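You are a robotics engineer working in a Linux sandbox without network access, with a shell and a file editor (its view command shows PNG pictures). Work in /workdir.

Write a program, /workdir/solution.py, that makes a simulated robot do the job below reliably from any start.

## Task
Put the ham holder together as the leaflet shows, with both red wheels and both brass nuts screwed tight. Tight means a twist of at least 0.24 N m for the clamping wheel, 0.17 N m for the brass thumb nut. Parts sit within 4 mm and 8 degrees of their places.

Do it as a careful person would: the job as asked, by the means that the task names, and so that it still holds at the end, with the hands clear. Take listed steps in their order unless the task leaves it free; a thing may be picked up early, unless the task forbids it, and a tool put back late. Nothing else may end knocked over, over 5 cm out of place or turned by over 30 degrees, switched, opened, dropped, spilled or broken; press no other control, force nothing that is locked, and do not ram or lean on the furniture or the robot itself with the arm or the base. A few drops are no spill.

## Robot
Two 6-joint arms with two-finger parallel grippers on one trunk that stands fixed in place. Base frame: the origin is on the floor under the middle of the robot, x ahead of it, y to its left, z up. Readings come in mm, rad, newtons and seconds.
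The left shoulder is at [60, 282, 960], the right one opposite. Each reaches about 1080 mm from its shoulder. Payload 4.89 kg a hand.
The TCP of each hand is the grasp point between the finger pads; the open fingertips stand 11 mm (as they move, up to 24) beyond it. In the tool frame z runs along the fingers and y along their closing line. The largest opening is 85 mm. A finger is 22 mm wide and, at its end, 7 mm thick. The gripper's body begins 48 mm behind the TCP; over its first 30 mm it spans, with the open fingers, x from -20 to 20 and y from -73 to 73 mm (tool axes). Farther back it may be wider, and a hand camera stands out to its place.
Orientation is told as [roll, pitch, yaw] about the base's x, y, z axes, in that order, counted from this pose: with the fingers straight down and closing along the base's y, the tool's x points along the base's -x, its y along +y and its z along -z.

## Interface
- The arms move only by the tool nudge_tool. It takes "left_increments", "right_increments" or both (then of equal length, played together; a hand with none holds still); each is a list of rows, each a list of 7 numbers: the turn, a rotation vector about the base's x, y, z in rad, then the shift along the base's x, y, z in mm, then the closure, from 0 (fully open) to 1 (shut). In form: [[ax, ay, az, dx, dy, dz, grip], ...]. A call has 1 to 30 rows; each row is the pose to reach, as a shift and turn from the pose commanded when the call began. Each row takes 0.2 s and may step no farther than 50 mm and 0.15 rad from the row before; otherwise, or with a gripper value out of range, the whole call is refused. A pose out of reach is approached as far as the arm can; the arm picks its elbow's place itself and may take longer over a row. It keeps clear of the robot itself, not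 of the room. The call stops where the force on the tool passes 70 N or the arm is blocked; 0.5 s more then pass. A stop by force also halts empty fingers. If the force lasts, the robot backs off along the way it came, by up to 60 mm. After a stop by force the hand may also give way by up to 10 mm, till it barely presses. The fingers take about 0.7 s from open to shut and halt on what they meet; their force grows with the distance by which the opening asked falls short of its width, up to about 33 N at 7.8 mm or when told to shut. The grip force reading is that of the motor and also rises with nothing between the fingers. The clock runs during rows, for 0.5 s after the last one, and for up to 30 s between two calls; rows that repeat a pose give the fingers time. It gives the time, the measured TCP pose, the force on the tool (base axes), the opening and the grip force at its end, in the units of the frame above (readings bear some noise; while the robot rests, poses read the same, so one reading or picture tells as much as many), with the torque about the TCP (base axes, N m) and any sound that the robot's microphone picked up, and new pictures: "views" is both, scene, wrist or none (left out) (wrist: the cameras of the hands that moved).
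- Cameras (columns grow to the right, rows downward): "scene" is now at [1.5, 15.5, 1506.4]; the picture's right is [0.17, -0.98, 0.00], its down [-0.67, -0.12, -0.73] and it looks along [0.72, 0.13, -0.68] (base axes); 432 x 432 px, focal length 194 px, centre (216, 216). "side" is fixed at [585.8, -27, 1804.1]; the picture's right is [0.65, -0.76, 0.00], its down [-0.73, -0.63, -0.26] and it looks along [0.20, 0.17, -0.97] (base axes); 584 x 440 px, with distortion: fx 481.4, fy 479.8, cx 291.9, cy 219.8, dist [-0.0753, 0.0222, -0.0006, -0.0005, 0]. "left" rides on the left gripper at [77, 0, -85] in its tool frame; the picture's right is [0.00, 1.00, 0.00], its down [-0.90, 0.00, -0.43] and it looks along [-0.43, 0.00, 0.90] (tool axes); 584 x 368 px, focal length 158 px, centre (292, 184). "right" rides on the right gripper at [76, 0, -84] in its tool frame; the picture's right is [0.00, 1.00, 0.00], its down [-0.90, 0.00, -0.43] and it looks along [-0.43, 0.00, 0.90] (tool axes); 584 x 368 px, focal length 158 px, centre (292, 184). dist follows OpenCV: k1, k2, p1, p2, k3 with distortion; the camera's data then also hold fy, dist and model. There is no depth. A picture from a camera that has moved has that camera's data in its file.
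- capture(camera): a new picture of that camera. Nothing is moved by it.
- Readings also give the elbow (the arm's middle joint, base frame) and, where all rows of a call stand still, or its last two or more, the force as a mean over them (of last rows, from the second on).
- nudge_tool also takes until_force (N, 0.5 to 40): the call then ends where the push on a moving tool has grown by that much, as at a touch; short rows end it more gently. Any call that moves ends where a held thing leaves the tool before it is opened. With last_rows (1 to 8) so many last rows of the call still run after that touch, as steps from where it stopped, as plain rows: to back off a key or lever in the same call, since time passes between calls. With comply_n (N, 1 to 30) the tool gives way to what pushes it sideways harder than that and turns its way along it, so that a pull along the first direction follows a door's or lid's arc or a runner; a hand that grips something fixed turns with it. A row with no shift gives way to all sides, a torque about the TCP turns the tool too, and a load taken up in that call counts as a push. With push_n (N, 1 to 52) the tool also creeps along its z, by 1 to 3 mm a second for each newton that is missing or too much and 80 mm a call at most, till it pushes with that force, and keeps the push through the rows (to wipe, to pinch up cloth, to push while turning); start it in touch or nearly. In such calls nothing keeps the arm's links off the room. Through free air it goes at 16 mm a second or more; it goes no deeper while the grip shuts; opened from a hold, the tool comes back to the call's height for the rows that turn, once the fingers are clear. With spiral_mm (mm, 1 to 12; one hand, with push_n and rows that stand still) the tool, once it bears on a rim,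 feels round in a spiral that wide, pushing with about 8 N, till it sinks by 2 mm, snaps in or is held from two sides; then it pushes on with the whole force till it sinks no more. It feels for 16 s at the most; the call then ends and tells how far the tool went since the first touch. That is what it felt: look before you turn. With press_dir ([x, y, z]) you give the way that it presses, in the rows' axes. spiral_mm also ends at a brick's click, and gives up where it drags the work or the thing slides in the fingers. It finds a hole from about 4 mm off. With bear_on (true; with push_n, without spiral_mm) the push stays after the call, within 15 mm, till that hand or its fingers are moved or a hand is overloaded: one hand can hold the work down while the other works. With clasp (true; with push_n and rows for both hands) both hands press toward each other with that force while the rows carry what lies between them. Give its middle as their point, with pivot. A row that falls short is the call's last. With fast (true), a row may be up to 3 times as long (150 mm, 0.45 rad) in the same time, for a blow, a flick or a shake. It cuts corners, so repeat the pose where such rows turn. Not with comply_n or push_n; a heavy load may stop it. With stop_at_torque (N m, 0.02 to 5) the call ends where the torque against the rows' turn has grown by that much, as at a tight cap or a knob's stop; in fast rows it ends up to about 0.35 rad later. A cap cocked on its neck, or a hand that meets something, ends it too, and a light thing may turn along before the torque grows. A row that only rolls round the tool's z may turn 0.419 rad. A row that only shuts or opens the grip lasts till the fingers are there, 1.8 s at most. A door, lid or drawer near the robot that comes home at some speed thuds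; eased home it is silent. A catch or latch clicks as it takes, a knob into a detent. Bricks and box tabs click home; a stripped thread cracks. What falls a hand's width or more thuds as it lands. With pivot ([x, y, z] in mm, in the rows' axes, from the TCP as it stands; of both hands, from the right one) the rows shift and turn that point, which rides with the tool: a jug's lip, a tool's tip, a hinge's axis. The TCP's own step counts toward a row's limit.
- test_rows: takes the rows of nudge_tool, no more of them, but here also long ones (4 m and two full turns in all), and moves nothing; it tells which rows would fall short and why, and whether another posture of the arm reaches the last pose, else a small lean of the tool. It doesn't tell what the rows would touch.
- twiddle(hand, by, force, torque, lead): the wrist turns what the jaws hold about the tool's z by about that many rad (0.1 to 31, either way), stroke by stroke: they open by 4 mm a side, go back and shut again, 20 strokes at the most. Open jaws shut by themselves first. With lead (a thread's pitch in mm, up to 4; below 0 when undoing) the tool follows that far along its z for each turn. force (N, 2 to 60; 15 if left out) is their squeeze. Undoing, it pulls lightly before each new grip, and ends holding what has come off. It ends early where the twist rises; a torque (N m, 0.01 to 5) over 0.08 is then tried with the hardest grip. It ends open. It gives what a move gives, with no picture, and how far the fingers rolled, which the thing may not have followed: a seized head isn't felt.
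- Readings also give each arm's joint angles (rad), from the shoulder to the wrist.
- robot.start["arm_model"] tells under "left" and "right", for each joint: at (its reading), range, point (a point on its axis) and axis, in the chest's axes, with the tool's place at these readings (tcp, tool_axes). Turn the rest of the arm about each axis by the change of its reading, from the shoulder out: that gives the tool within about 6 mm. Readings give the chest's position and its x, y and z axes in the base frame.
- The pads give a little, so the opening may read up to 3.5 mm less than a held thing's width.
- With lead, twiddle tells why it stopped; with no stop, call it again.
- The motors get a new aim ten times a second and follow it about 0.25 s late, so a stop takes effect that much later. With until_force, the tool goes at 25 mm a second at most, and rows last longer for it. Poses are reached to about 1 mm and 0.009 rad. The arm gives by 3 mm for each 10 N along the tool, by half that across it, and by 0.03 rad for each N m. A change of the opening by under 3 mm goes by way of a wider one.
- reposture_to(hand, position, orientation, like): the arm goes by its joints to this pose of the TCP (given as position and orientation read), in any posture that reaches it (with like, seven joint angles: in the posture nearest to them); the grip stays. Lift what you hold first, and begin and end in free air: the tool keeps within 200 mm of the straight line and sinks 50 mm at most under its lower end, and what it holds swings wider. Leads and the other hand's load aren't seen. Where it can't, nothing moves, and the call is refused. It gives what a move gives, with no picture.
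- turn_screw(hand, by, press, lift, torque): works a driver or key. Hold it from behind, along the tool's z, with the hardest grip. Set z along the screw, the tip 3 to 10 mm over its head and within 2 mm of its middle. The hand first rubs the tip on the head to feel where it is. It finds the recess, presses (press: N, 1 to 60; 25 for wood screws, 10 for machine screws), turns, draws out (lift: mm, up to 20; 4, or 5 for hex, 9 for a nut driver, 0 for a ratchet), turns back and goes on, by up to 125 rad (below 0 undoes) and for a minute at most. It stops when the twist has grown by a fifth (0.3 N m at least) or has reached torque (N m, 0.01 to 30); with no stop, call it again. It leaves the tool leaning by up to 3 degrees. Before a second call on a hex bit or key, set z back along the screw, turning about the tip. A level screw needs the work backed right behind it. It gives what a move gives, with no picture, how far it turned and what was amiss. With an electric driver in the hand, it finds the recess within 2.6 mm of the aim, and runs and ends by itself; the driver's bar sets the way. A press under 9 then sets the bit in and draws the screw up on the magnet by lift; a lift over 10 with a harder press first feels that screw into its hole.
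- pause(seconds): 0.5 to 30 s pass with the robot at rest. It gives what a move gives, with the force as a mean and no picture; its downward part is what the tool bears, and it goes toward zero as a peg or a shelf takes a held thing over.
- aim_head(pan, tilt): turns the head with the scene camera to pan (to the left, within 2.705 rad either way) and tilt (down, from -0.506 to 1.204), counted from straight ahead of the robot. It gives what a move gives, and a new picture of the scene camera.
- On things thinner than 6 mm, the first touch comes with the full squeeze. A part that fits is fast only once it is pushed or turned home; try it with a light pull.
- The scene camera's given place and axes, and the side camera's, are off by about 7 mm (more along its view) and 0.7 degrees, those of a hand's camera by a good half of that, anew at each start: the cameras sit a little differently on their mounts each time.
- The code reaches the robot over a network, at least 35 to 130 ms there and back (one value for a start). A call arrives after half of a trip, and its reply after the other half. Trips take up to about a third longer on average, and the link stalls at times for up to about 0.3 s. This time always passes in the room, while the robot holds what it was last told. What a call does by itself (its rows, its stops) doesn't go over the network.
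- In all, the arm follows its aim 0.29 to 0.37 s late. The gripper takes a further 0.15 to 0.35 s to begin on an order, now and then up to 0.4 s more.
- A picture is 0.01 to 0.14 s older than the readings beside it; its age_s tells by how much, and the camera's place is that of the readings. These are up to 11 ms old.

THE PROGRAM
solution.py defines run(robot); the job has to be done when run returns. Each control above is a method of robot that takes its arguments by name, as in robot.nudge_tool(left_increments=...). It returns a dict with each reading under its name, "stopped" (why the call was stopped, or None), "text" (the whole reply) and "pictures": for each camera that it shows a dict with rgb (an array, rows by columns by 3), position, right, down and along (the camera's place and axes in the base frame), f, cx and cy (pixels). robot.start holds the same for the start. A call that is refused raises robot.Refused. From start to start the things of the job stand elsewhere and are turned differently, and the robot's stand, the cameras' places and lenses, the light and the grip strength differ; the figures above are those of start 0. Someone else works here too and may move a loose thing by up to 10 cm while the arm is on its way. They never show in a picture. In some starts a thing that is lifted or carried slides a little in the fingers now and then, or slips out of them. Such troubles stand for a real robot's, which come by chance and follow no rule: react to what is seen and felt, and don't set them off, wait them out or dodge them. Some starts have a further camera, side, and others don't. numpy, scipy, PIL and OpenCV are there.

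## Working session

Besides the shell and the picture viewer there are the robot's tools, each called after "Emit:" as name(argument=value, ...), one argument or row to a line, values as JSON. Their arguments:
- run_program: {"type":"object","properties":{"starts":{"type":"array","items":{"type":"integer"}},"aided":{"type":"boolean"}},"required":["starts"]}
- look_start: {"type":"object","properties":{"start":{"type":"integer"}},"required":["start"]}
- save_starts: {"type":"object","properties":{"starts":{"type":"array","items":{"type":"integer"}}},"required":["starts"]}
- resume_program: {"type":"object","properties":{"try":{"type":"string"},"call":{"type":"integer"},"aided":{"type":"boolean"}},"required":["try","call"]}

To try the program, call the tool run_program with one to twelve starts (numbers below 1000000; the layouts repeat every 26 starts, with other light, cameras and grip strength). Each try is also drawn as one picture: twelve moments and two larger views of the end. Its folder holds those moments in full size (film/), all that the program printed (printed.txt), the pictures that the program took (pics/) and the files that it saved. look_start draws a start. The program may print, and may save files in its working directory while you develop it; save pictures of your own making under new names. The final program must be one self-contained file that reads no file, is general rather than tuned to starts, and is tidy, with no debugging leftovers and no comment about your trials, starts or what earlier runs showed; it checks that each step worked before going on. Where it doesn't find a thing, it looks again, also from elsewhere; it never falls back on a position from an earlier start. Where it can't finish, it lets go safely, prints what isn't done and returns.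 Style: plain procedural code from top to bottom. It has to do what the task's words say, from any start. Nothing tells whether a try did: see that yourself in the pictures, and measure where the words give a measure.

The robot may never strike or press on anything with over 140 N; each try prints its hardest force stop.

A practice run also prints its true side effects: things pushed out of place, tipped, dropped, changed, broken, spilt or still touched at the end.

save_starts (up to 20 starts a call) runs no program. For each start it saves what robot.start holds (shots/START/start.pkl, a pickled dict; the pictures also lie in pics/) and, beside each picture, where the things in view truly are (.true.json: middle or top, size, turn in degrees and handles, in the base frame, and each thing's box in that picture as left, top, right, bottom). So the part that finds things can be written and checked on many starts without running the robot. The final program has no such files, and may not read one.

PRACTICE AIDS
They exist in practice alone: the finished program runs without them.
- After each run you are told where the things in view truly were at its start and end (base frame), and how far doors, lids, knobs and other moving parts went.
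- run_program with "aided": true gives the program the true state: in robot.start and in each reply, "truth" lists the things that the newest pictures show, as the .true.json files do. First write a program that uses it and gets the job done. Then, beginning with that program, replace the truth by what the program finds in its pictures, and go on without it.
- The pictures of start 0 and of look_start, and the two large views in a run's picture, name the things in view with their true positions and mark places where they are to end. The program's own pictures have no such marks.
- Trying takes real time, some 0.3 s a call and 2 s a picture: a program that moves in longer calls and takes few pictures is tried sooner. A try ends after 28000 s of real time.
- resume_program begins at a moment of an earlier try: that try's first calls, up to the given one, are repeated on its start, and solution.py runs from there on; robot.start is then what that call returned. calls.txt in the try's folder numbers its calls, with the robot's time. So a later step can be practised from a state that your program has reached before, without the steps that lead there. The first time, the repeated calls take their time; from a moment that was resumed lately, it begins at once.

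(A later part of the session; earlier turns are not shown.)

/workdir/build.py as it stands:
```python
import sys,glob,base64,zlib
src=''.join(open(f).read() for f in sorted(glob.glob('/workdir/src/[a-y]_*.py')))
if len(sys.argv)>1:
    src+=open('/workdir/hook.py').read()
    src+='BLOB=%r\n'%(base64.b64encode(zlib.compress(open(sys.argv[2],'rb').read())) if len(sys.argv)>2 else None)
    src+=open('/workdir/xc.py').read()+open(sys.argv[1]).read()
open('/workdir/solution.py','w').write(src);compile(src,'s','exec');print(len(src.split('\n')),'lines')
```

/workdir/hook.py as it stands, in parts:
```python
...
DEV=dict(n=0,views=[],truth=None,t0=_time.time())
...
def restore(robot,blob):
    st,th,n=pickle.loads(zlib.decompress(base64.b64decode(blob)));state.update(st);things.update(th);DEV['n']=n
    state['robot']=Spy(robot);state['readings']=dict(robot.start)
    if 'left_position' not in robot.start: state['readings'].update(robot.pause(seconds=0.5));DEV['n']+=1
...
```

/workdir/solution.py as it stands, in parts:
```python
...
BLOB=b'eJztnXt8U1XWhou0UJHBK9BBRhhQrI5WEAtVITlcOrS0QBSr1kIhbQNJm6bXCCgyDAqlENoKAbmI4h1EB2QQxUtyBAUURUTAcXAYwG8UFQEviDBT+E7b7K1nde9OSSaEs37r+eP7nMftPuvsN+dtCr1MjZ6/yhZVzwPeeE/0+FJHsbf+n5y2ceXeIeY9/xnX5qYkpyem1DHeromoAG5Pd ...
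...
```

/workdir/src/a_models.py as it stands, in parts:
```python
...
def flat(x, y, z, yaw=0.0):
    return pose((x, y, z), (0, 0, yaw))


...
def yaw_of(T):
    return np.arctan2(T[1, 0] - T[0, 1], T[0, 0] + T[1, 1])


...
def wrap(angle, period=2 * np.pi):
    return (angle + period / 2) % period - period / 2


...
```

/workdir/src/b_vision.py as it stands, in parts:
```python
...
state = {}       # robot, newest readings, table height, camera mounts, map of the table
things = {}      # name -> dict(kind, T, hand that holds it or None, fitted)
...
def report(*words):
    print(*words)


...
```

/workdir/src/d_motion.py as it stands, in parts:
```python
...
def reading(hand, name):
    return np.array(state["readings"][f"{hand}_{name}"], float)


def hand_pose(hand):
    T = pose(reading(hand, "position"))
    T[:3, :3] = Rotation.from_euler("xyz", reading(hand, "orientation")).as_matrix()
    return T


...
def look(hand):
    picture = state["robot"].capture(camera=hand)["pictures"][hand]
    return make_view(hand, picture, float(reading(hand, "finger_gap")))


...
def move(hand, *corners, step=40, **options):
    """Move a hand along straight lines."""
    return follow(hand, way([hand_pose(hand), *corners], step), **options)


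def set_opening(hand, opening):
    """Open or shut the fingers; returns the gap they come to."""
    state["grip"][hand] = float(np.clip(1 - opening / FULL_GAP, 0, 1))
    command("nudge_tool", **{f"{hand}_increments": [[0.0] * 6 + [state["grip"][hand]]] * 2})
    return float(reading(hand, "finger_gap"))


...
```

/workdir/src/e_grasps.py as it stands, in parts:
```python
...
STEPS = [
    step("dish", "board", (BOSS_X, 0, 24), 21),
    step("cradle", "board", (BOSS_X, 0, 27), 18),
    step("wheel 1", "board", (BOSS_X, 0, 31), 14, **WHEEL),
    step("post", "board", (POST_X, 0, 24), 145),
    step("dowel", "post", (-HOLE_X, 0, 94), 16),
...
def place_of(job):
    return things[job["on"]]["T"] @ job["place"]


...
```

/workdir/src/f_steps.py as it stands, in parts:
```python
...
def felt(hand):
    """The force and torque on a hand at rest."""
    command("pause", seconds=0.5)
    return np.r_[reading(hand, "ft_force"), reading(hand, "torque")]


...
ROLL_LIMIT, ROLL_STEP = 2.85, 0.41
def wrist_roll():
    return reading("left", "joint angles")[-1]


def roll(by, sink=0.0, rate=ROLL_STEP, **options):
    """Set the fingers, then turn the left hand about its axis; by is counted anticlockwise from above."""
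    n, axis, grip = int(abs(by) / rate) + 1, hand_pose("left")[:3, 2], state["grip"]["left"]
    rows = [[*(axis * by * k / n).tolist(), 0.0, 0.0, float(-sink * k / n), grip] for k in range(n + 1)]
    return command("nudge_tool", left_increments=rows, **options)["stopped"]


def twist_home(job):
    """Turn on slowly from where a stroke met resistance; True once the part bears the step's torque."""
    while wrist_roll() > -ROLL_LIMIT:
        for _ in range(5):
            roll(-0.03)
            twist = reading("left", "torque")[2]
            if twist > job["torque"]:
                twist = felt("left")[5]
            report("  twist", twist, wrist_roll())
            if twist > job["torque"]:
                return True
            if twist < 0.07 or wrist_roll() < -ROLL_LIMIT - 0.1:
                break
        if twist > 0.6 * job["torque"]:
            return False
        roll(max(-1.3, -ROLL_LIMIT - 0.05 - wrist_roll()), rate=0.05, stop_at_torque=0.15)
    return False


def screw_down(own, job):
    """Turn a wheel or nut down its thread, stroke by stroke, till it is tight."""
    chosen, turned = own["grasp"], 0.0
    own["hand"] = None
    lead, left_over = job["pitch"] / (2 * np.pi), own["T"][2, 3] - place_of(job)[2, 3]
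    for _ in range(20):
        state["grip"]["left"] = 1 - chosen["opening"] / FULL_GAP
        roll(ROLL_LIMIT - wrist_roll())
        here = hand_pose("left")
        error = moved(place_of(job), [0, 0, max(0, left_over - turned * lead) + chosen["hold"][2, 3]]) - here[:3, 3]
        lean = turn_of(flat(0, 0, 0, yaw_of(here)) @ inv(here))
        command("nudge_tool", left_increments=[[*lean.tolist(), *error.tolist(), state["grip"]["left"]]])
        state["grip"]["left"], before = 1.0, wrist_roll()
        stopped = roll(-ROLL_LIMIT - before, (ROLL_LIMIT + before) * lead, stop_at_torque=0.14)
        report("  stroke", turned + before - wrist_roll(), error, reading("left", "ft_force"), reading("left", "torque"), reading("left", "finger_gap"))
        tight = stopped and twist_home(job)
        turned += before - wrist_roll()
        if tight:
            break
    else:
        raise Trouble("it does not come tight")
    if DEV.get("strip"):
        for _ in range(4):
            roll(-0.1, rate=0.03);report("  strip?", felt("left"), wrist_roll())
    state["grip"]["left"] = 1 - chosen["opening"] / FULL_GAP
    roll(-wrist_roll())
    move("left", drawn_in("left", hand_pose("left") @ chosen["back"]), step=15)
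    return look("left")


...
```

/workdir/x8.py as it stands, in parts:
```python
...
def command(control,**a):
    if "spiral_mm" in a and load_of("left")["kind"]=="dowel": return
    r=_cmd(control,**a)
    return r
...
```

```bash
cd /workdir; grep -l twiddle runs/*/solution.py | head -20; grep -h "twiddle" runs/*/printed.txt | head; grep -h -A3 "twist\|strip" runs/01[0-9]_start0/printed.txt | cut -c1-150 | head -50; sed -n '/^38[0-9] /p;/^39[0-9] /p;/^40[0-9] /p;/^41[0-6] /p' runs/026_start0/calls.log | cut -c1-220
```

```text
runs/007_start0/solution.py
runs/008_start0/solution.py
runs/009_start0/solution.py
runs/010_start0/solution.py
runs/011_start1/solution.py
runs/011_start11/solution.py
runs/011_start12/solution.py
runs/011_start15/solution.py
runs/011_start2/solution.py
runs/011_start20/solution.py
runs/011_start21/solution.py
runs/011_start23/solution.py
runs/011_start4/solution.py
runs/011_start7/solution.py
runs/011_start8/solution.py
runs/011_start9/solution.py
runs/012_start2/solution.py
runs/012_start7/solution.py
runs/013_start0/solution.py
runs/014_start0/solution.py
     >> twiddle {'hand': 'left', 'by': 12.56, 'force': 15, 'torque': 0.3, 'lead': 1.25} | None | ['fingers rolled: 12.566', 'strokes: 6']
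     >> twiddle {'hand': 'left', 'by': 12.56, 'force': 15, 'torque': 0.3, 'lead': 1.25} | None | ['fingers rolled: 12.566', 'strokes: 6']
     >> twiddle {'hand': 'left', 'by': 12.56, 'force': 15, 'torque': 0.3, 'lead': 1.25} | None | ['fingers rolled: 12.566', 'strokes: 6']
     >> twiddle {'hand': 'left', 'by': 12.56, 'force': 15, 'torque': 0.3, 'lead': 1.25} | the twist at the wrist rose to the torque asked for | ['fingers rolled: 3.526', 'strokes: 4', 'stopped: the twist at the wrist rose to the torque asked for']
[174 t=296 r=233]   twist 0.0
[176 t=298 r=236]   twist 0.01
[178 t=300 r=238]   twist 0.05
[180 t=302 r=241]   twist 0.02
[182 t=305 r=243]   twist 0.04
[184 t=307 r=246]   twist 0.05
[186 t=309 r=248]   twist 0.02
[188 t=311 r=251]   twist 0.02
     >> nudge_tool {'stop_at_torque': 0.12} | stopped in row 3 (left hand): the torque grew by the amount asked; the commanded pose is now the measure
[196 t=322 r=261]   stroke 38.17 [ 0.13  0.81 -0.36] [-0.33  0.55 -0.  ] push [ 1.2  -2.8   0.3  -0.01  0.01  0.02] end [-2.6  -1.6   1.4   0.03  0.09
[197 t=324 r=262]   twist -0.02
[199 t=326 r=265]   twist -0.02
[201 t=328 r=267]   twist 0.01
[203 t=330 r=270]   twist 0.0
[205 t=332 r=272]   twist 0.01
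[207 t=334 r=275]   twist 0.03
[209 t=337 r=277]   twist 0.0
[211 t=339 r=280]   twist 0.01
     >> nudge_tool {'stop_at_torque': 0.12} | stopped in row 3 (left hand): the torque grew by the amount asked; the commanded pose is now the measure
[219 t=349 r=288]   stroke 38.2 [0.55 0.43 0.31] [0.16 0.13 0.  ] push [-0.1  -2.5   1.2   0.    0.01  0.  ] end [-0.4  -0.2   0.9   0.07  0.02 -0.04]
[220 t=350 r=289]   twist -0.02
[222 t=353 r=293]   twist 0.05
[224 t=355 r=295]   twist 0.03
[226 t=358 r=299]   twist 0.33
[228 t=361 r=301]   twist 0.58
[231 t=366 r=305]   assembly 0.88 [1.11 0.53 0.  ] -0.22
[231 t=366 r=305]   placed 0.97 [0.25 0.22 0.  ] 0.0
CHECKPOINT 3 231
380 631.3 nudge l n=1 [ 0.01  0.    0.   -0.05 -0.79  0.03  0.44] {} -> [867.  305.6 921. ] [ -0.11  -0.11 164.5 ] F[-0.1  0.1  0.3] T[-0.02  0.02  0.01] gap 47.9 0.1 
381 634.6 nudge l n=15 [-0.01  0.01 -5.7   0.    0.   -1.13  1.  ] {'stop_at_torque': 0.14} -> [866.1 305.3 920. ] [ -0.11  -0.11 -48.82] F[-0.6 -0.2  0.5] T[-0.15  0.04 -0.17] gap 34.0 33.5 stopped in row 12 (left hand)
382 636.6 nudge l n=2 [-0.   -0.   -0.03  0.    0.   -0.    1.  ] {} -> [866.1 305.2 919.9] [ -0.11   0.   -49.62] F[-2.8 -0.8 -0.4] T[-0.16  0.02  0.05] gap 34.0 32.6 
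383 637.8 nudge l n=28 [-0.  -0.  -1.3  0.   0.  -0.   1. ] {'stop_at_torque': 0.15} -> [866.3 305.2 919.8] [ -0.17   0.11 -51.39] F[-0.8 -2.  -0.3] T[-0.07  0.02 -0.21] gap 34.0 32.1 stopped in row 4 (left hand): the to
384 639.0 nudge l n=2 [-0.   -0.   -0.03  0.    0.   -0.    1.  ] {} -> [866.3 305.2 919.7] [ -0.11   0.11 -52.43] F[-0.5  0.4 -0.1] T[ 0.01 -0.04  0.19] gap 33.7 32.7 
385 640.9 nudge l n=2 [-0.    0.   -0.03  0.    0.   -0.    1.  ] {} -> [866.4 305.  919.6] [  0.     0.11 -54.6 ] F[1.5 1.9 0.5] T[-0.18  0.14  0.1 ] gap 33.7 33.0 
386 642.1 nudge l n=2 [-0.    0.   -0.03  0.    0.   -0.    1.  ] {} -> [866.4 305.  919.6] [ -0.11   0.06 -55.81] F[0.5 0.8 1.4] T[ 0.08 -0.12  0.26] gap 33.7 33.0 
387 643.2 nudge l n=2 [-0.   -0.   -0.03  0.    0.   -0.    1.  ] {} -> [866.4 305.  919.5] [  0.     0.11 -57.7 ] F[ 0.8  0.5 -0.1] T[ 0.02 -0.07  0.24] gap 33.7 33.2 
388 644.3 nudge l n=2 [-0.    0.   -0.03  0.    0.   -0.    1.  ] {} -> [866.4 305.  919.5] [  0.     0.11 -59.19] F[ 0.1 -0.5  0. ] T[-0.03  0.05  0.31] gap 33.7 32.8 
389 647.6 nudge l n=11 [ 0.   -0.01  3.91  0.    0.   -0.    0.44] {} -> [865.9 305.7 918.8] [  0.    -0.17 164.1 ] F[-0.4 -0.6 -0.8] T[0.04 0.01 0.  ] gap 48.3 0.0 
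390 648.5 nudge l n=1 [-0.   -0.    0.    0.75  0.01  2.23  0.44] {} -> [866.8 305.8 921.1] [ -0.17   0.23 163.98] F[0.2 0.5 0.8] T[ 0.   -0.02  0.  ] gap 48.4 0.1 
391 650.2 nudge l n=15 [ 0.03  0.01 -5.69  0.    0.   -1.13  1.  ] {'stop_at_torque': 0.14} -> [866.8 305.  921.3] [ -0.29   0.23 162.09] F[ 0.5 -1.6  0. ] T[ 0.31 -0.04 -0.19] gap 33.7 32.8 stopped in row 3 (left hand):
392 651.3 nudge l n=2 [ 0.    0.   -0.03  0.    0.   -0.    1.  ] {} -> [866.8 305.1 921.2] [ -0.11   0.29 161.29] F[ 0.2  0.3 -0.4] T[-0.31  0.06  0.09] gap 33.7 32.5 
393 652.4 nudge l n=2 [ 0.    0.   -0.03  0.    0.   -0.    1.  ] {} -> [866.8 305.1 921.2] [ -0.11   0.29 159.28] F[-0.7 -0.2 -1.3] T[0.04 0.01 0.27] gap 33.7 32.7 
394 653.5 nudge l n=2 [ 0.    0.   -0.03  0.    0.   -0.    1.  ] {} -> [866.8 305.  921.2] [ -0.11   0.29 158.02] F[ 0.6 -0.3 -0.2] T[-0.03  0.02  0.14] gap 33.7 33.4 
395 654.6 nudge l n=2 [ 0.   -0.   -0.03  0.    0.   -0.    1.  ] {} -> [866.8 305.  921.1] [ -0.11   0.29 155.79] F[ 0.1 -0.4  0.6] T[-0.02 -0.01  0.12] gap 33.6 33.0 
396 655.8 nudge l n=2 [ 0.   -0.   -0.03  0.    0.   -0.    1.  ] {} -> [866.8 305.  921.1] [ -0.11   0.29 154.24] F[-0.2 -1.   0. ] T[0.   0.01 0.1 ] gap 33.6 32.9 
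397 656.9 nudge l n=28 [ 0.01 -0.   -1.3   0.    0.   -0.    1.  ] {'stop_at_torque': 0.15} -> [866.8 305.  921.1] [ -0.11   0.29 152.81] F[ 0.  -0.1  0.4] T[ 0.5  -0.11 -0.25] gap 33.6 32.8 stopped in row 4 (left hand):
398 658.0 nudge l n=2 [ 0.   -0.   -0.03  0.    0.   -0.    1.  ] {} -> [866.8 305.  921.1] [ -0.17   0.29 151.89] F[ 0.3  1.1 -0.6] T[-0.39  0.11  0.19] gap 33.6 32.7 
399 659.2 nudge l n=2 [ 0.    0.   -0.03  0.    0.   -0.    1.  ] {} -> [866.8 305.  921. ] [ -0.29   0.17 150.29] F[ 1.   1.4 -0.5] T[-0.38  0.13  0.18] gap 33.3 33.0 
400 660.3 nudge l n=2 [ 0.    0.   -0.03  0.    0.   -0.    1.  ] {} -> [866.8 304.9 920.9] [ -0.29   0.17 148.4 ] F[-0.6 -2.1  0. ] T[-0.25  0.13  0.2 ] gap 33.3 32.8 
401 661.4 nudge l n=2 [ 0.    0.   -0.03  0.    0.   -0.    1.  ] {} -> [866.8 304.9 920.8] [ -0.29   0.29 146.91] F[-0.3  0.9  0.2] T[-0.35  0.09  0.26] gap 33.3 32.8 
402 662.5 nudge l n=2 [ 0.    0.   -0.03  0.    0.   -0.    1.  ] {} -> [866.7 304.9 920.8] [ -0.23   0.23 145.02] F[ 1.3  0.4 -0.1] T[ 0.16 -0.12  0.35] gap 33.3 32.5 
403 664.2 nudge l n=2 [-0.   -0.    0.34  0.    0.   -0.    0.44] {} -> [866.8 304.9 921. ] [ -0.23   0.29 164.38] F[ 0.2  0.2 -0.4] T[-0.01 -0.02  0.02] gap 48.3 0.1 
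404 665.1 nudge l n=1 [-0.    0.01 -0.   -0.15  0.81  0.03  0.44] {} -> [866.6 306.1 920.4] [  0.11  -0.17 164.27] F[-0.8 -0.6 -1. ] T[-0.01 -0.01  0.02] gap 48.3 0.1 
405 666.6 nudge l n=15 [-0.02 -0.01 -5.69  0.    0.   -1.13  1.  ] {'stop_at_torque': 0.14} -> [866.1 305.5 919.6] [  0.11  -0.17 163.18] F[-1.3 -0.1  0.1] T[ 0.05 -0.01 -0.09] gap 33.3 32.5 stopped in row 3 (left hand):
406 667.8 nudge l n=2 [-0.   -0.   -0.03  0.    0.   -0.    1.  ] {} -> [866.1 305.4 919.5] [  0.11  -0.17 162.72] F[-1.7 -1.2 -0.3] T[ 0.42 -0.11  0.34] gap 33.3 33.0 
407 669.0 nudge l n=2 [-0.   -0.   -0.03  0.    0.   -0.    1.  ] {} -> [866.3 305.4 919.5] [  0.11  -0.29 160.89] F[-2.6 -0.1 -0.3] T[ 0.01 -0.01  0.58] gap 33.3 32.8 
408 670.0 pause l n=1 [0 0 0 0 0 0 0] {'seconds': 0.5} -> [866.3 305.4 919.4] [  0.11  -0.4  160.6 ] F[-2.7  0.1  0. ] T[-0.25  0.17  0.38] gap 33.3 32.9 
409 671.7 nudge l n=5 [-0.   0.  -0.1  0.   0.  -0.   1. ] {} -> [866.9 305.3 919.4] [  0.17  -0.29 155.21] F[ 0.8 -3.1 -0.1] T[-0.01  0.02  0.49] gap 33.8 33.3 
410 672.8 pause l n=1 [0 0 0 0 0 0 0] {'seconds': 0.5} -> [866.9 305.3 919.4] [  0.23  -0.29 154.93] F[-0.6 -2.9  0. ] T[ 0.13 -0.18  0.33] gap 33.8 32.4 
411 675.4 nudge l n=5 [-0.  -0.  -0.1  0.   0.  -0.   1. ] {} -> [866.5 305.3 919.4] [  0.    -0.29 149.2 ] F[ 1.2 -1.  -3.3] T[ 0.05 -0.04  0.24] gap 34.2 33.0 
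412 676.5 pause l n=1 [0 0 0 0 0 0 0] {'seconds': 0.5} -> [866.5 305.4 919.4] [  0.11   0.   148.85] F[-1.2 -1.2 -3.1] T[ 0.26 -0.22  0.14] gap 34.2 33.0 
413 679.1 nudge l n=5 [-0.  -0.  -0.1  0.   0.  -0.   1. ] {} -> [866.9 304.9 919.4] [  0.11   0.   143.18] F[ 0.7 -3.4 -1.4] T[-0.02  0.07  0.08] gap 33.9 32.8 
414 680.1 pause l n=1 [0 0 0 0 0 0 0] {'seconds': 0.5} -> [866.9 305.  919.4] [  0.11   0.   143.07] F[ 0.  -4.1 -2.1] T[ 0.24 -0.04  0.02] gap 33.9 33.0 
415 681.8 nudge l n=5 [-0.  -0.  -0.1  0.   0.  -0.   1. ] {} -> [866.6 304.9 919.5] [  0.11  -0.11 137.68] F[-1.7 -2.4 -2.1] T[-0.03 -0.02  0.32] gap 33.3 32.6 
416 682.9 pause l n=1 [0 0 0 0 0 0 0] {'seconds': 0.5} -> [866.9 305.  919.6] [  0.17  -0.11 137.51] F[-0.2 -2.4 -4.1] T[-0.21  0.08  0.22] gap 33.3 32.9 
```

```bash
cd /workdir; cat > x9.py <<'E'
def wyaw():
    look("left")
    return [t['yaw'] for t in DEV['truth'] if t['name']=='clamping wheel' and t['centre'][2]>770]
def run(robot):
    restore(robot,BLOB)
    own=things["wheel 1"];job=STEPS[2];H=hand_pose("left")
    move("left",flat(*place_of(job)[:2,3],place_of(job)[2,3]+28,yaw_of(H)),step=8)
    print('y0',wyaw())
    print('gap',set_opening("left",0))
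    def rec(tag):
        t=[reading("left","torque")]+[felt("left")[3:] for _ in range(3)]
        t=np.array(t)
        print(tag,round(np.degrees(yaw_of(hand_pose("left"))),1),'tz',t[:,2],'tx',t[:,0],'gap',reading("left","finger_gap"),wyaw())
    for k in range(8): roll(0.04);rec('undo')
    for k in range(20): roll(-0.04);rec('do')
    set_opening("left",48)
    for k in range(2):
        r=command("twiddle",hand="left",by=2.0,force=60,torque=0.45,lead=1.25);print(r['text'][-300:].replace('\n','|'),wyaw())
E
python3 build.py x9.py runs/014_start0/cp_3.pkl
```

```text
1559 lines
```

Emit:
resume_program(
  try="014_start0",
  call=231,
  aided=true,
)

```text
start 0: the program ran to its end; ended at 521 s after 148 calls; force stops 0; side effects: none; picture: runs/027_start0/film.png
truly, at the start (base frame, mm): ham holder board middle [881.0, 204.0, 824.0], turned -94.0 degrees; fat dish middle [890.0, 521.0, 748.0], turned -98.0 degrees; ham cradle middle [718.0, 510.0, 763.0], turned -73.0 degrees; wooden post middle [943.0, -137.0, 795.0], turned -91.0 degrees; dowel middle [751.0, 284.0, 760.0], turned -101.0 degrees; cross arm middle [776.0, -176.0, 772.0], turned -56.0 degrees; hoof saddle middle [766.0, -50.0, 753.0], turned -87.0 degrees; clamp bar middle [709.0, 61.0, 750.0], turned 34.0 degrees; clamping wheel middle [685.0, 340.0, 750.0], turned -66.0 degrees; brass thumb nut middle [660.0, 232.0, 748.0], turned -105.0 degrees; clamping wheel middle [746.0, 342.0, 750.0], turned -97.0 degrees; brass thumb nut middle [703.0, 170.0, 748.0], turned -91.0 degrees; dowel holder middle [751.0, 284.0, 750.0], turned -101.0 degrees
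truly, at the end (base frame, mm): ham holder board middle [863.0, 470.0, 824.0], turned -89.0 degrees; fat dish middle [861.0, 585.0, 772.0], turned -93.0 degrees; ham cradle middle [860.0, 585.0, 790.0], turned -89.0 degrees; wooden post middle [943.0, -137.0, 795.0], turned -91.0 degrees; dowel middle [751.0, 284.0, 760.0], turned -101.0 degrees; cross arm middle [776.0, -176.0, 772.0], turned -56.0 degrees; hoof saddle middle [766.0, -50.0, 753.0], turned -87.0 degrees; clamp bar middle [709.0, 61.0, 750.0], turned 34.0 degrees; clamping wheel middle [861.0, 585.0, 781.0], turned -78.0 degrees; brass thumb nut middle [660.0, 232.0, 748.0], turned -105.0 degrees; clamping wheel middle [746.0, 342.0, 750.0], turned -97.0 degrees; brass thumb nut middle [703.0, 170.0, 748.0], turned -91.0 degrees; dowel holder middle [751.0, 284.0, 750.0], turned -101.0 degrees
 tz [0.02 0.04 0.01 0.04] tx [ 0.06 -0.04 -0.02  0.01] gap 33.6 [-53.0]
do 24.9 tz [ 0.    0.01 -0.01  0.02] tx [-0.12 -0.02  0.01 -0.05] gap 33.6 [-55.0]
do 22.7 tz [ 0.05  0.02 -0.01 -0.06] tx [-0.09 -0.12 -0.09 -0.14] gap 33.6 [-57.0]
do 20.2 tz [ 0.01 -0.04  0.04  0.  ] tx [ 0.09  0.2  -0.12  0.11] gap 33.6 [-59.0]
do 18.0 tz [-0.01 -0.05 -0.03 -0.02] tx [-0.02  0.01 -0.01 -0.02] gap 33.6 [-61.0]
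do 15.9 tz [ 0.02  0.   -0.06 -0.08] tx [0.03 0.04 0.02 0.04] gap 33.6 [-62.0]
do 13.2 tz [ 0.01  0.    0.   -0.01] tx [ 0.   -0.05  0.05  0.04] gap 33.6 [-65.0]
do 11.1 tz [0.02 0.   0.   0.04] tx [-0.07 -0.01  0.02  0.04] gap 33.6 [-67.0]
do 9.0 tz [ 0.02  0.02 -0.04  0.04] tx [-0.05  0.    0.01  0.05] gap 33.6 [-69.0]
do 6.4 tz [ 0.02  0.01 -0.01 -0.01] tx [ 0.01  0.04  0.01 -0.01] gap 33.6 [-72.0]
do 4.3 tz [ 0.    0.03  0.02 -0.07] tx [ 0.05 -0.04  0.05  0.08] gap 33.6 [-74.0]
do 1.8 tz [ 0.02 -0.01 -0.01 -0.05] tx [ 0.16 -0.03 -0.02  0.  ] gap 33.6 [-76.0]
do -0.2 tz [0.21 0.1  0.16 0.07] tx [0.22 0.18 0.25 0.28] gap 33.3 [-77.0]
do -2.0 tz [0.43 0.39 0.44 0.31] tx [ 0.03 -0.01  0.03 -0.01] gap 33.3 [-78.0]
do -3.9 tz [0.59 0.52 0.53 0.5 ] tx [ 0.    0.    0.03 -0.05] gap 33.3 [-78.0]
do -6.0 tz [0.72 0.63 0.69 0.57] tx [ 0.01 -0.08 -0.09 -0.03] gap 33.7 [-78.0]
do -8.6 tz [0.54 0.52 0.39 0.49] tx [0.03 0.03 0.05 0.03] gap 34.3 [-78.0]
do -11.2 tz [0.45 0.41 0.39 0.33] tx [-0.03  0.06  0.05  0.09] gap 34.3 [-78.0]
do -13.5 tz [0.46 0.44 0.41 0.35] tx [ 0.   -0.1  -0.06 -0.14] gap 34.3 [-78.0]
do -15.9 tz [0.42 0.35 0.31 0.27] tx [-0.01  0.1   0.09  0.17] gap 34.6 [-78.0]
     >> twiddle {'hand': 'left', 'by': 2.0, 'force': 60, 'torque': 0.45, 'lead': 1.25} | the twist at the wrist rose to the torque asked for
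031, 0.01, 0.0, 1.88, 1.89, 1.571, -0.037]|right_elbow: [63.1, -410.9, 1382.9]|chest position: [-0.1, -0.1, 960.0]|chest axes: [[1.0, 0.0, 0.0], [0.0, 1.0, 0.0], [0.0, 0.0, 1.0]]|head pan, tilt: [0.176, 0.75]|fingers rolled: 0.0|strokes: 2|stopped: the twist at the wrist rose to the torque asked for [-76.0]
     >> twiddle {'hand': 'left', 'by': 2.0, 'force': 60, 'torque': 0.45, 'lead': 1.25} | the twist at the wrist rose to the torque asked for
1, 0.01, 0.0, 1.88, 1.89, 1.571, -0.037]|right_elbow: [63.1, -410.9, 1382.9]|chest position: [-0.1, -0.1, 960.0]|chest axes: [[1.0, 0.0, 0.0], [0.0, 1.0, 0.0], [0.0, 0.0, 1.0]]|head pan, tilt: [0.176, 0.75]|fingers rolled: 0.017|strokes: 2|stopped: the twist at the wrist rose to the torque asked for [-78.0]
```

```bash
cd /workdir; head -12 runs/027_start0/printed.txt | cut -c1-150
```

```text
y0 [-69.0]
gap 33.6
undo 13.2 tz [-0.04  0.   -0.02 -0.04] tx [-0.01  0.    0.    0.02] gap 33.6 [-67.0]
undo 15.8 tz [-0.05 -0.02 -0.01 -0.02] tx [-0.02 -0.03  0.01  0.  ] gap 33.6 [-65.0]
undo 17.9 tz [-0.03 -0.01 -0.05 -0.02] tx [ 0.03  0.01 -0.01  0.01] gap 33.6 [-62.0]
undo 20.1 tz [-0.06 -0.05 -0.01 -0.03] tx [-0.01 -0.02 -0.03 -0.02] gap 33.6 [-60.0]
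undo 22.6 tz [-0.04 -0.01 -0.06 -0.03] tx [ 0.    0.01 -0.03  0.  ] gap 33.6 [-58.0]
undo 24.7 tz [-0.04 -0.04 -0.04 -0.01] tx [ 0.    0.02  0.01 -0.04] gap 33.6 [-56.0]
undo 27.1 tz [-0.04 -0.01 -0.06 -0.05] tx [-0.02 -0.03 -0.01  0.01] gap 33.6 [-53.0]
undo 29.4 tz [-0.02 -0.01 -0.02 -0.05] tx [0.01 0.01 0.01 0.02] gap 33.6 [-51.0]
do 27.3 tz [0.02 0.04 0.01 0.04] tx [ 0.06 -0.04 -0.02  0.01] gap 33.6 [-53.0]
do 24.9 tz [ 0.    0.01 -0.01  0.02] tx [-0.12 -0.02  0.01 -0.05] gap 33.6 [-55.0]
```

```bash
cd /workdir; python3 - <<'E'
s=open('src/f_steps.py').read()
old=s[s.index("def twist_home("):s.index("def screw_down(")]
new='''def twist_home(job):
    """Turn on in small steps from where a stroke met resistance; True once the part bears the step's torque.

    The pads slip over the knurl's ridges, and pass on their full torque only as they meet the next flat.
    """
    while wrist_roll() > -ROLL_LIMIT - 0.15:
        roll(-0.03)
        twists = [reading("left", "torque")[2]]
        while len(twists) < 3 and np.mean(twists) > 0.9 * job["torque"]:
            twists.append(felt("left")[5])
        report("  twist", np.array(twists), wrist_roll(), reading("left", "finger_gap"))
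        if np.mean(twists) > job["torque"]:
            return True
    return False


'''
s=s.replace(old,new);open('src/f_steps.py','w').write(s)
E
cat > x9.py <<'E'
def wyaw():
    look("left")
    return [t['yaw'] for t in DEV['truth'] if t['name']=='clamping wheel' and t['centre'][2]>770]
def run(robot):
    restore(robot,BLOB)
    own=things["wheel 1"];job=STEPS[2];H=hand_pose("left")
    move("left",flat(*place_of(job)[:2,3],place_of(job)[2,3]+28,yaw_of(H)),step=8)
    def rec(tag):
        t=[reading("left","torque")]+[felt("left")[3:] for _ in range(1)]
        t=np.array(t)
        print(tag,round(np.degrees(yaw_of(hand_pose("left"))),1),'tz',t[:,2],'gap',reading("left","finger_gap"),wyaw())
    for trial,tq in enumerate((0.36,0.27,0.36)):
        job['torque']=tq
        state["grip"]["left"]=1.0;roll(1.5)
        set_opening("left",48);roll(0.17)
        state["grip"]["left"]=1.0
        print('stop',bool(roll(-2.4,stop_at_torque=0.14)),np.degrees(yaw_of(hand_pose("left"))),wyaw())
        print('home',twist_home(job),wyaw())
        set_opening("left",48);felt("left");print('released',wyaw())
        command("pause",seconds=10);print('later',wyaw())
        set_opening("left",0);rec('regrip')
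        for k in range(6): roll(0.025);rec('undo')
E
python3 build.py x9.py runs/014_start0/cp_3.pkl
```

```text
1560 lines
```

Emit:
resume_program(
  try="014_start0",
  call=231,
  aided=true,
)

```text
start 0: the program ran to its end; ended at 547 s after 159 calls; force stops 0; side effects: ham knob0 is still touched; picture: runs/028_start0/film.png
truly, at the start (base frame, mm): ham holder board middle [881.0, 204.0, 824.0], turned -94.0 degrees; fat dish middle [890.0, 521.0, 748.0], turned -98.0 degrees; ham cradle middle [718.0, 510.0, 763.0], turned -73.0 degrees; wooden post middle [943.0, -137.0, 795.0], turned -91.0 degrees; dowel middle [751.0, 284.0, 760.0], turned -101.0 degrees; cross arm middle [776.0, -176.0, 772.0], turned -56.0 degrees; hoof saddle middle [766.0, -50.0, 753.0], turned -87.0 degrees; clamp bar middle [709.0, 61.0, 750.0], turned 34.0 degrees; clamping wheel middle [685.0, 340.0, 750.0], turned -66.0 degrees; brass thumb nut middle [660.0, 232.0, 748.0], turned -105.0 degrees; clamping wheel middle [746.0, 342.0, 750.0], turned -97.0 degrees; brass thumb nut middle [703.0, 170.0, 748.0], turned -91.0 degrees; dowel holder middle [751.0, 284.0, 750.0], turned -101.0 degrees
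truly, at the end (base frame, mm): ham holder board middle [863.0, 470.0, 824.0], turned -89.0 degrees; fat dish middle [861.0, 585.0, 772.0], turned -93.0 degrees; ham cradle middle [861.0, 585.0, 790.0], turned -89.0 degrees; wooden post middle [943.0, -137.0, 795.0], turned -91.0 degrees; dowel middle [751.0, 284.0, 760.0], turned -101.0 degrees; cross arm middle [776.0, -176.0, 772.0], turned -56.0 degrees; hoof saddle middle [766.0, -50.0, 753.0], turned -87.0 degrees; clamp bar middle [709.0, 61.0, 750.0], turned 34.0 degrees; clamping wheel middle [862.0, 585.0, 781.0], turned -69.0 degrees; brass thumb nut middle [660.0, 232.0, 748.0], turned -105.0 degrees; clamping wheel middle [746.0, 342.0, 750.0], turned -97.0 degrees; brass thumb nut middle [703.0, 170.0, 748.0], turned -91.0 degrees; dowel holder middle [751.0, 284.0, 750.0], turned -101.0 degrees
ter [-77.0]
regrip -33.5 tz [0.01 0.01] gap 33.2 [-77.0]
undo -32.0 tz [-0.02 -0.04] gap 33.2 [-76.0]
undo -30.4 tz [ 0.01 -0.04] gap 33.2 [-74.0]
undo -29.1 tz [-0.01  0.  ] gap 33.2 [-73.0]
undo -27.6 tz [-0.03 -0.04] gap 33.2 [-72.0]
undo -26.4 tz [-0.03  0.01] gap 33.2 [-70.0]
undo -25.0 tz [-0.04 -0.06] gap 33.2 [-69.0]
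stop True -37.98148664735781 [-57.0]
[296 t=440 r=81]   twist [0.04] -1.03 33.6
[297 t=441 r=82]   twist [0.02] -1.06 33.6
[298 t=442 r=83]   twist [0.02] -1.09 33.6
[299 t=443 r=84]   twist [0.02] -1.12 33.6
[300 t=444 r=86]   twist [0.02] -1.15 33.6
[301 t=445 r=87]   twist [0.05] -1.18 33.6
[302 t=446 r=88]   twist [0.01] -1.21 33.6
[303 t=447 r=90]   twist [0.01] -1.24 33.6
[304 t=448 r=91]   twist [0.] -1.27 33.6
[305 t=450 r=92]   twist [0.04] -1.3 33.6
[306 t=451 r=94]   twist [0.02] -1.33 33.6
[307 t=452 r=95]   twist [0.05] -1.36 33.6
[308 t=453 r=97]   twist [0.06] -1.39 33.6
[310 t=455 r=99]   twist [0.25 0.19] -1.41 33.6
[313 t=458 r=102]   twist [0.41 0.43 0.33] -1.44 33.3
home True [-78.0]
released [-77.0]
later [-77.0]
regrip -61.8 tz [-0.03  0.01] gap 33.2 [-77.0]
undo -60.6 tz [-0.03 -0.01] gap 33.2 [-76.0]
undo -59.1 tz [ 0.   -0.01] gap 33.2 [-75.0]
undo -57.7 tz [-0.03 -0.01] gap 33.2 [-73.0]
undo -56.2 tz [-0.02 -0.05] gap 33.2 [-72.0]
undo -54.8 tz [-0.05 -0.01] gap 33.2 [-70.0]
undo -53.6 tz [-0.03 -0.01] gap 33.2 [-69.0]
stop True -66.29121689663624 [-58.0]
[346 t=497 r=136]   twist [0.06] -1.52 34.0
[347 t=498 r=138]   twist [0.04] -1.55 34.0
[348 t=499 r=139]   twist [0.02] -1.58 34.0
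[349 t=500 r=140]   twist [0.02] -1.61 34.0
[350 t=502 r=141]   twist [0.06] -1.64 34.0
[351 t=503 r=142]   twist [0.09] -1.67 34.0
[352 t=504 r=143]   twist [0.04] -1.7 34.0
[353 t=505 r=144]   twist [0.02] -1.74 34.0
[354 t=506 r=145]   twist [-0.01] -1.76 34.0
[355 t=507 r=146]   twist [0.03] -1.8 34.0
[356 t=508 r=147]   twist [0.02] -1.83 34.0
[357 t=509 r=149]   twist [0.07] -1.85 34.0
[358 t=510 r=149]   twist [0.14] -1.88 33.9
[359 t=512 r=150]   twist [0.18] -1.91 33.9
[360 t=513 r=151]   twist [0.32] -1.93 33.9
[363 t=516 r=155]   twist [0.43 0.32 0.35] -1.96 33.3
home True [-78.0]
released [-78.0]
later [-78.0]
regrip -91.7 tz [0.05 0.  ] gap 33.3 [-78.0]
undo -90.8 tz [-0.33 -0.03] gap 33.3 [-77.0]
undo -89.4 tz [-0.01 -0.02] gap 33.3 [-75.0]
undo -87.9 tz [ 0.02 -0.01] gap 33.3 [-74.0]
undo -86.3 tz [0.01 0.04] gap 33.3 [-72.0]
undo -85.0 tz [-0.05  0.01] gap 33.3 [-71.0]
undo -83.5 tz [-0.02  0.02] gap 33.3 [-69.0]
```

```bash
cd /workdir; cut -c1-110 runs/028_start0/printed.txt
```

```text
stop True 0.8024846885764285 [-54.0]
[238 t=373 r=11]   twist [0.06] -0.32 34.4
[239 t=374 r=12]   twist [0.02] -0.35 34.4
[240 t=375 r=13]   twist [0.02] -0.38 34.4
[241 t=376 r=14]   twist [0.04] -0.41 33.8
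[242 t=377 r=16]   twist [0.01] -0.43 33.8
[243 t=378 r=17]   twist [0.01] -0.47 33.8
[244 t=379 r=19]   twist [0.] -0.5 33.8
[245 t=380 r=20]   twist [0.] -0.53 33.8
[246 t=382 r=22]   twist [0.06] -0.56 33.8
[247 t=383 r=24]   twist [-0.01] -0.59 33.8
[248 t=384 r=26]   twist [0.06] -0.62 33.8
[249 t=385 r=27]   twist [0.04] -0.64 33.8
[250 t=386 r=28]   twist [0.02] -0.68 33.8
[251 t=387 r=29]   twist [0.] -0.71 33.8
[252 t=388 r=31]   twist [0.29] -0.73 33.8
[253 t=389 r=32]   twist [0.26] -0.76 33.8
[254 t=390 r=33]   twist [0.23] -0.79 33.8
[255 t=392 r=34]   twist [0.15] -0.82 33.8
[256 t=393 r=35]   twist [0.12] -0.86 33.6
[257 t=394 r=36]   twist [0.31] -0.88 33.6
[260 t=397 r=39]   twist [0.39 0.37 0.3 ] -0.91 33.0
[263 t=400 r=42]   twist [0.43 0.47 0.43] -0.93 33.0
home True [-78.0]
released [-77.0]
later [-77.0]
regrip -33.5 tz [0.01 0.01] gap 33.2 [-77.0]
undo -32.0 tz [-0.02 -0.04] gap 33.2 [-76.0]
undo -30.4 tz [ 0.01 -0.04] gap 33.2 [-74.0]
undo -29.1 tz [-0.01  0.  ] gap 33.2 [-73.0]
undo -27.6 tz [-0.03 -0.04] gap 33.2 [-72.0]
undo -26.4 tz [-0.03  0.01] gap 33.2 [-70.0]
undo -25.0 tz [-0.04 -0.06] gap 33.2 [-69.0]
stop True -37.98148664735781 [-57.0]
[296 t=440 r=81]   twist [0.04] -1.03 33.6
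[297 t=441 r=82]   twist [0.02] -1.06 33.6
[298 t=442 r=83]   twist [0.02] -1.09 33.6
[299 t=443 r=84]   twist [0.02] -1.12 33.6
[300 t=444 r=86]   twist [0.02] -1.15 33.6
[301 t=445 r=87]   twist [0.05] -1.18 33.6
[302 t=446 r=88]   twist [0.01] -1.21 33.6
[303 t=447 r=90]   twist [0.01] -1.24 33.6
[304 t=448 r=91]   twist [0.] -1.27 33.6
[305 t=450 r=92]   twist [0.04] -1.3 33.6
[306 t=451 r=94]   twist [0.02] -1.33 33.6
[307 t=452 r=95]   twist [0.05] -1.36 33.6
[308 t=453 r=97]   twist [0.06] -1.39 33.6
[310 t=455 r=99]   twist [0.25 0.19] -1.41 33.6
[313 t=458 r=102]   twist [0.41 0.43 0.33] -1.44 33.3
home True [-78.0]
released [-77.0]
later [-77.0]
regrip -61.8 tz [-0.03  0.01] gap 33.2 [-77.0]
undo -60.6 tz [-0.03 -0.01] gap 33.2 [-76.0]
undo -59.1 tz [ 0.   -0.01] gap 33.2 [-75.0]
undo -57.7 tz [-0.03 -0.01] gap 33.2 [-73.0]
undo -56.2 tz [-0.02 -0.05] gap 33.2 [-72.0]
undo -54.8 tz [-0.05 -0.01] gap 33.2 [-70.0]
undo -53.6 tz [-0.03 -0.01] gap 33.2 [-69.0]
stop True -66.29121689663624 [-58.0]
[346 t=497 r=136]   twist [0.06] -1.52 34.0
[347 t=498 r=138]   twist [0.04] -1.55 34.0
[348 t=499 r=139]   twist [0.02] -1.58 34.0
[349 t=500 r=140]   twist [0.02] -1.61 34.0
[350 t=502 r=141]   twist [0.06] -1.64 34.0
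[351 t=503 r=142]   twist [0.09] -1.67 34.0
[352 t=504 r=143]   twist [0.04] -1.7 34.0
[353 t=505 r=144]   twist [0.02] -1.74 34.0
[354 t=506 r=145]   twist [-0.01] -1.76 34.0
[355 t=507 r=146]   twist [0.03] -1.8 34.0
[356 t=508 r=147]   twist [0.02] -1.83 34.0
[357 t=509 r=149]   twist [0.07] -1.85 34.0
[358 t=510 r=149]   twist [0.14] -1.88 33.9
[359 t=512 r=150]   twist [0.18] -1.91 33.9
[360 t=513 r=151]   twist [0.32] -1.93 33.9
[363 t=516 r=155]   twist [0.43 0.32 0.35] -1.96 33.3
home True [-78.0]
released [-78.0]
later [-78.0]
regrip -91.7 tz [0.05 0.  ] gap 33.3 [-78.0]
undo -90.8 tz [-0.33 -0.03] gap 33.3 [-77.0]
undo -89.4 tz [-0.01 -0.02] gap 33.3 [-75.0]
undo -87.9 tz [ 0.02 -0.01] gap 33.3 [-74.0]
undo -86.3 tz [0.01 0.04] gap 33.3 [-72.0]
undo -85.0 tz [-0.05  0.01] gap 33.3 [-71.0]
undo -83.5 tz [-0.02  0.02] gap 33.3 [-69.0]
```

```bash
cd /workdir; cat > x9.py <<'E'
def wyaw():
    look("left")
    return [t['yaw'] for t in DEV['truth'] if t['name']=='clamping wheel' and t['centre'][2]>770]
def run(robot):
    restore(robot,BLOB)
    own=things["wheel 1"];job=STEPS[2];H=hand_pose("left")
    move("left",flat(*place_of(job)[:2,3],place_of(job)[2,3]+28,yaw_of(H)),step=8)
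    wyaw();print([t for t in DEV['truth'] if t['name']=='clamping wheel'][0])
    def hy(): return round(np.degrees(yaw_of(hand_pose("left"))),2)
    def fine(sign,n):
        out=[]
        for k in range(n):
            axis=hand_pose("left")[:3,2]
            command("nudge_tool",left_increments=[[*(axis*sign*0.0045).tolist(),0,0,0,1.0]])
            out.append((hy(),round(float(reading("left","torque")[2]),2)))
        print('  fine',sign,*[f"{a:.1f}:{b}" for a,b in out],wyaw())
    for trial,tq in enumerate((0.36,0.5,None,None)):
        state["grip"]["left"]=1.0
        if tq:
            job['torque']=tq
            if trial==0: roll(-0.1)
            print('home',twist_home(job),hy(),wyaw())
            set_opening("left",48)
        else:
            roll(0.6);set_opening("left",48)
            r=command("twiddle",hand="left",by=3.0,force=15,torque=0.36,lead=1.25);print(r['text'][-90:].replace('\n','|'),hy())
        felt("left");w=wyaw();print('released',w)
        if not tq:
            roll(np.radians(wrap(w[0]+78+(-91.7)-hy(),30)))
        set_opening("left",0);print('regrip',hy(),reading("left","finger_gap"),wyaw())
        fine(1,12)
E
python3 build.py x9.py runs/014_start0/cp_3.pkl
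```

```text
1569 lines
```

Emit:
resume_program(
  try="014_start0",
  call=231,
  aided=true,
)

```text
start 0: the program ran to its end; ended at 479 s after 97 calls; force stops 0; side effects: ham knob0 is still touched; picture: runs/029_start0/film.png
truly, at the start (base frame, mm): ham holder board middle [881.0, 204.0, 824.0], turned -94.0 degrees; fat dish middle [890.0, 521.0, 748.0], turned -98.0 degrees; ham cradle middle [718.0, 510.0, 763.0], turned -73.0 degrees; wooden post middle [943.0, -137.0, 795.0], turned -91.0 degrees; dowel middle [751.0, 284.0, 760.0], turned -101.0 degrees; cross arm middle [776.0, -176.0, 772.0], turned -56.0 degrees; hoof saddle middle [766.0, -50.0, 753.0], turned -87.0 degrees; clamp bar middle [709.0, 61.0, 750.0], turned 34.0 degrees; clamping wheel middle [685.0, 340.0, 750.0], turned -66.0 degrees; brass thumb nut middle [660.0, 232.0, 748.0], turned -105.0 degrees; clamping wheel middle [746.0, 342.0, 750.0], turned -97.0 degrees; brass thumb nut middle [703.0, 170.0, 748.0], turned -91.0 degrees; dowel holder middle [751.0, 284.0, 750.0], turned -101.0 degrees
truly, at the end (base frame, mm): ham holder board middle [863.0, 470.0, 824.0], turned -89.0 degrees; fat dish middle [860.0, 585.0, 772.0], turned -93.0 degrees; ham cradle middle [860.0, 585.0, 790.0], turned -89.0 degrees; wooden post middle [943.0, -137.0, 795.0], turned -91.0 degrees; dowel middle [751.0, 284.0, 760.0], turned -101.0 degrees; cross arm middle [776.0, -176.0, 772.0], turned -56.0 degrees; hoof saddle middle [766.0, -50.0, 753.0], turned -87.0 degrees; clamp bar middle [709.0, 61.0, 750.0], turned 34.0 degrees; clamping wheel middle [861.0, 585.0, 781.0], turned -71.0 degrees; brass thumb nut middle [660.0, 232.0, 748.0], turned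 -105.0 degrees; clamping wheel middle [746.0, 342.0, 750.0], turned -97.0 degrees; brass thumb nut middle [703.0, 170.0, 748.0], turned -91.0 degrees; dowel holder middle [751.0, 284.0, 750.0], turned -101.0 degrees
{'name': 'clamping wheel', 'centre': [861.0, 585.0, 781.0], 'size': [34.0, 34.0, 20.0], 'yaw': -69.0, 'tilt': 0, 'foot_top_z': [771.0, 791.0]}
[235 t=367 r=4]   twist [0.02] -0.3 33.6
[236 t=368 r=5]   twist [0.15] -0.33 33.6
[237 t=369 r=6]   twist [0.3] -0.35 33.6
[240 t=372 r=9]   twist [0.37 0.36 0.35] -0.38 33.1
home True -0.8 [-78.0]
released [-77.0]
regrip -1.32 33.2 [-77.0]
  fine 1 -1.3:0.01 -1.3:-0.2 -1.2:-0.21 -0.3:-0.02 -0.2:-0.02 0.2:-0.01 0.2:-0.05 0.6:0.02 0.6:-0.02 1.1:-0.01 1.1:0.0 1.5:-0.04 [-75.0]
[260 t=389 r=26]   twist [0.] -0.37 33.2
[261 t=390 r=28]   twist [0.14] -0.39 33.2
[264 t=393 r=31]   twist [0.53 0.45 0.52] -0.41 33.2
[267 t=396 r=34]   twist [0.68 0.52 0.53] -0.44 33.2
home True -4.18 [-78.0]
released [-77.0]
regrip -5.1 33.7 [-77.0]
  fine 1 -5.0:0.08 -4.9:0.05 -4.7:-0.18 -4.6:-0.1 -4.5:-0.24 -4.0:-0.28 -4.0:-0.31 -3.9:-0.29 -3.5:-0.34 -3.4:-0.37 -2.4:-0.04 -2.4:-0.01 [-76.0]
     >> twiddle {'hand': 'left', 'by': 3.0, 'force': 15, 'torque': 0.36, 'lead': 1.25} | the twist at the wrist rose to the torque asked for
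gers rolled: 0.593|strokes: 2|stopped: the twist at the wrist rose to the torque asked for 28.59
released [-74.0]
regrip 32.31 33.1 [-74.0]
  fine 1 32.7:0.01 32.7:-0.02 33.1:0.03 33.1:-0.05 33.6:-0.05 33.6:0.02 34.1:-0.01 34.5:-0.03 34.5:-0.03 34.9:-0.01 34.9:-0.06 35.4:-0.01 [-71.0]
     >> twiddle {'hand': 'left', 'by': 3.0, 'force': 15, 'torque': 0.36, 'lead': 1.25} | the twist at the wrist rose to the torque asked for
gers rolled: 0.681|strokes: 2|stopped: the twist at the wrist rose to the torque asked for 57.98
released [-75.0]
regrip 61.36 33.3 [-75.0]
  fine 1 61.9:-0.05 61.9:-0.04 62.3:-0.06 62.4:0.02 62.8:0.01 62.8:0.01 63.3:-0.01 63.3:-0.07 63.7:-0.04 64.2:-0.02 64.2:-0.03 64.7:-0.04 [-71.0]
```

```bash
cd /workdir; cut -c1-250 runs/029_start0/printed.txt
```

```text
{'name': 'clamping wheel', 'centre': [861.0, 585.0, 781.0], 'size': [34.0, 34.0, 20.0], 'yaw': -69.0, 'tilt': 0, 'foot_top_z': [771.0, 791.0]}
[235 t=367 r=4]   twist [0.02] -0.3 33.6
[236 t=368 r=5]   twist [0.15] -0.33 33.6
[237 t=369 r=6]   twist [0.3] -0.35 33.6
[240 t=372 r=9]   twist [0.37 0.36 0.35] -0.38 33.1
home True -0.8 [-78.0]
released [-77.0]
regrip -1.32 33.2 [-77.0]
  fine 1 -1.3:0.01 -1.3:-0.2 -1.2:-0.21 -0.3:-0.02 -0.2:-0.02 0.2:-0.01 0.2:-0.05 0.6:0.02 0.6:-0.02 1.1:-0.01 1.1:0.0 1.5:-0.04 [-75.0]
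[260 t=389 r=26]   twist [0.] -0.37 33.2
[261 t=390 r=28]   twist [0.14] -0.39 33.2
[264 t=393 r=31]   twist [0.53 0.45 0.52] -0.41 33.2
[267 t=396 r=34]   twist [0.68 0.52 0.53] -0.44 33.2
home True -4.18 [-78.0]
released [-77.0]
regrip -5.1 33.7 [-77.0]
  fine 1 -5.0:0.08 -4.9:0.05 -4.7:-0.18 -4.6:-0.1 -4.5:-0.24 -4.0:-0.28 -4.0:-0.31 -3.9:-0.29 -3.5:-0.34 -3.4:-0.37 -2.4:-0.04 -2.4:-0.01 [-76.0]
     >> twiddle {'hand': 'left', 'by': 3.0, 'force': 15, 'torque': 0.36, 'lead': 1.25} | the twist at the wrist rose to the torque asked for
gers rolled: 0.593|strokes: 2|stopped: the twist at the wrist rose to the torque asked for 28.59
released [-74.0]
regrip 32.31 33.1 [-74.0]
  fine 1 32.7:0.01 32.7:-0.02 33.1:0.03 33.1:-0.05 33.6:-0.05 33.6:0.02 34.1:-0.01 34.5:-0.03 34.5:-0.03 34.9:-0.01 34.9:-0.06 35.4:-0.01 [-71.0]
     >> twiddle {'hand': 'left', 'by': 3.0, 'force': 15, 'torque': 0.36, 'lead': 1.25} | the twist at the wrist rose to the torque asked for
gers rolled: 0.681|strokes: 2|stopped: the twist at the wrist rose to the torque asked for 57.98
released [-75.0]
regrip 61.36 33.3 [-75.0]
  fine 1 61.9:-0.05 61.9:-0.04 62.3:-0.06 62.4:0.02 62.8:0.01 62.8:0.01 63.3:-0.01 63.3:-0.07 63.7:-0.04 64.2:-0.02 64.2:-0.03 64.7:-0.04 [-71.0]
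```

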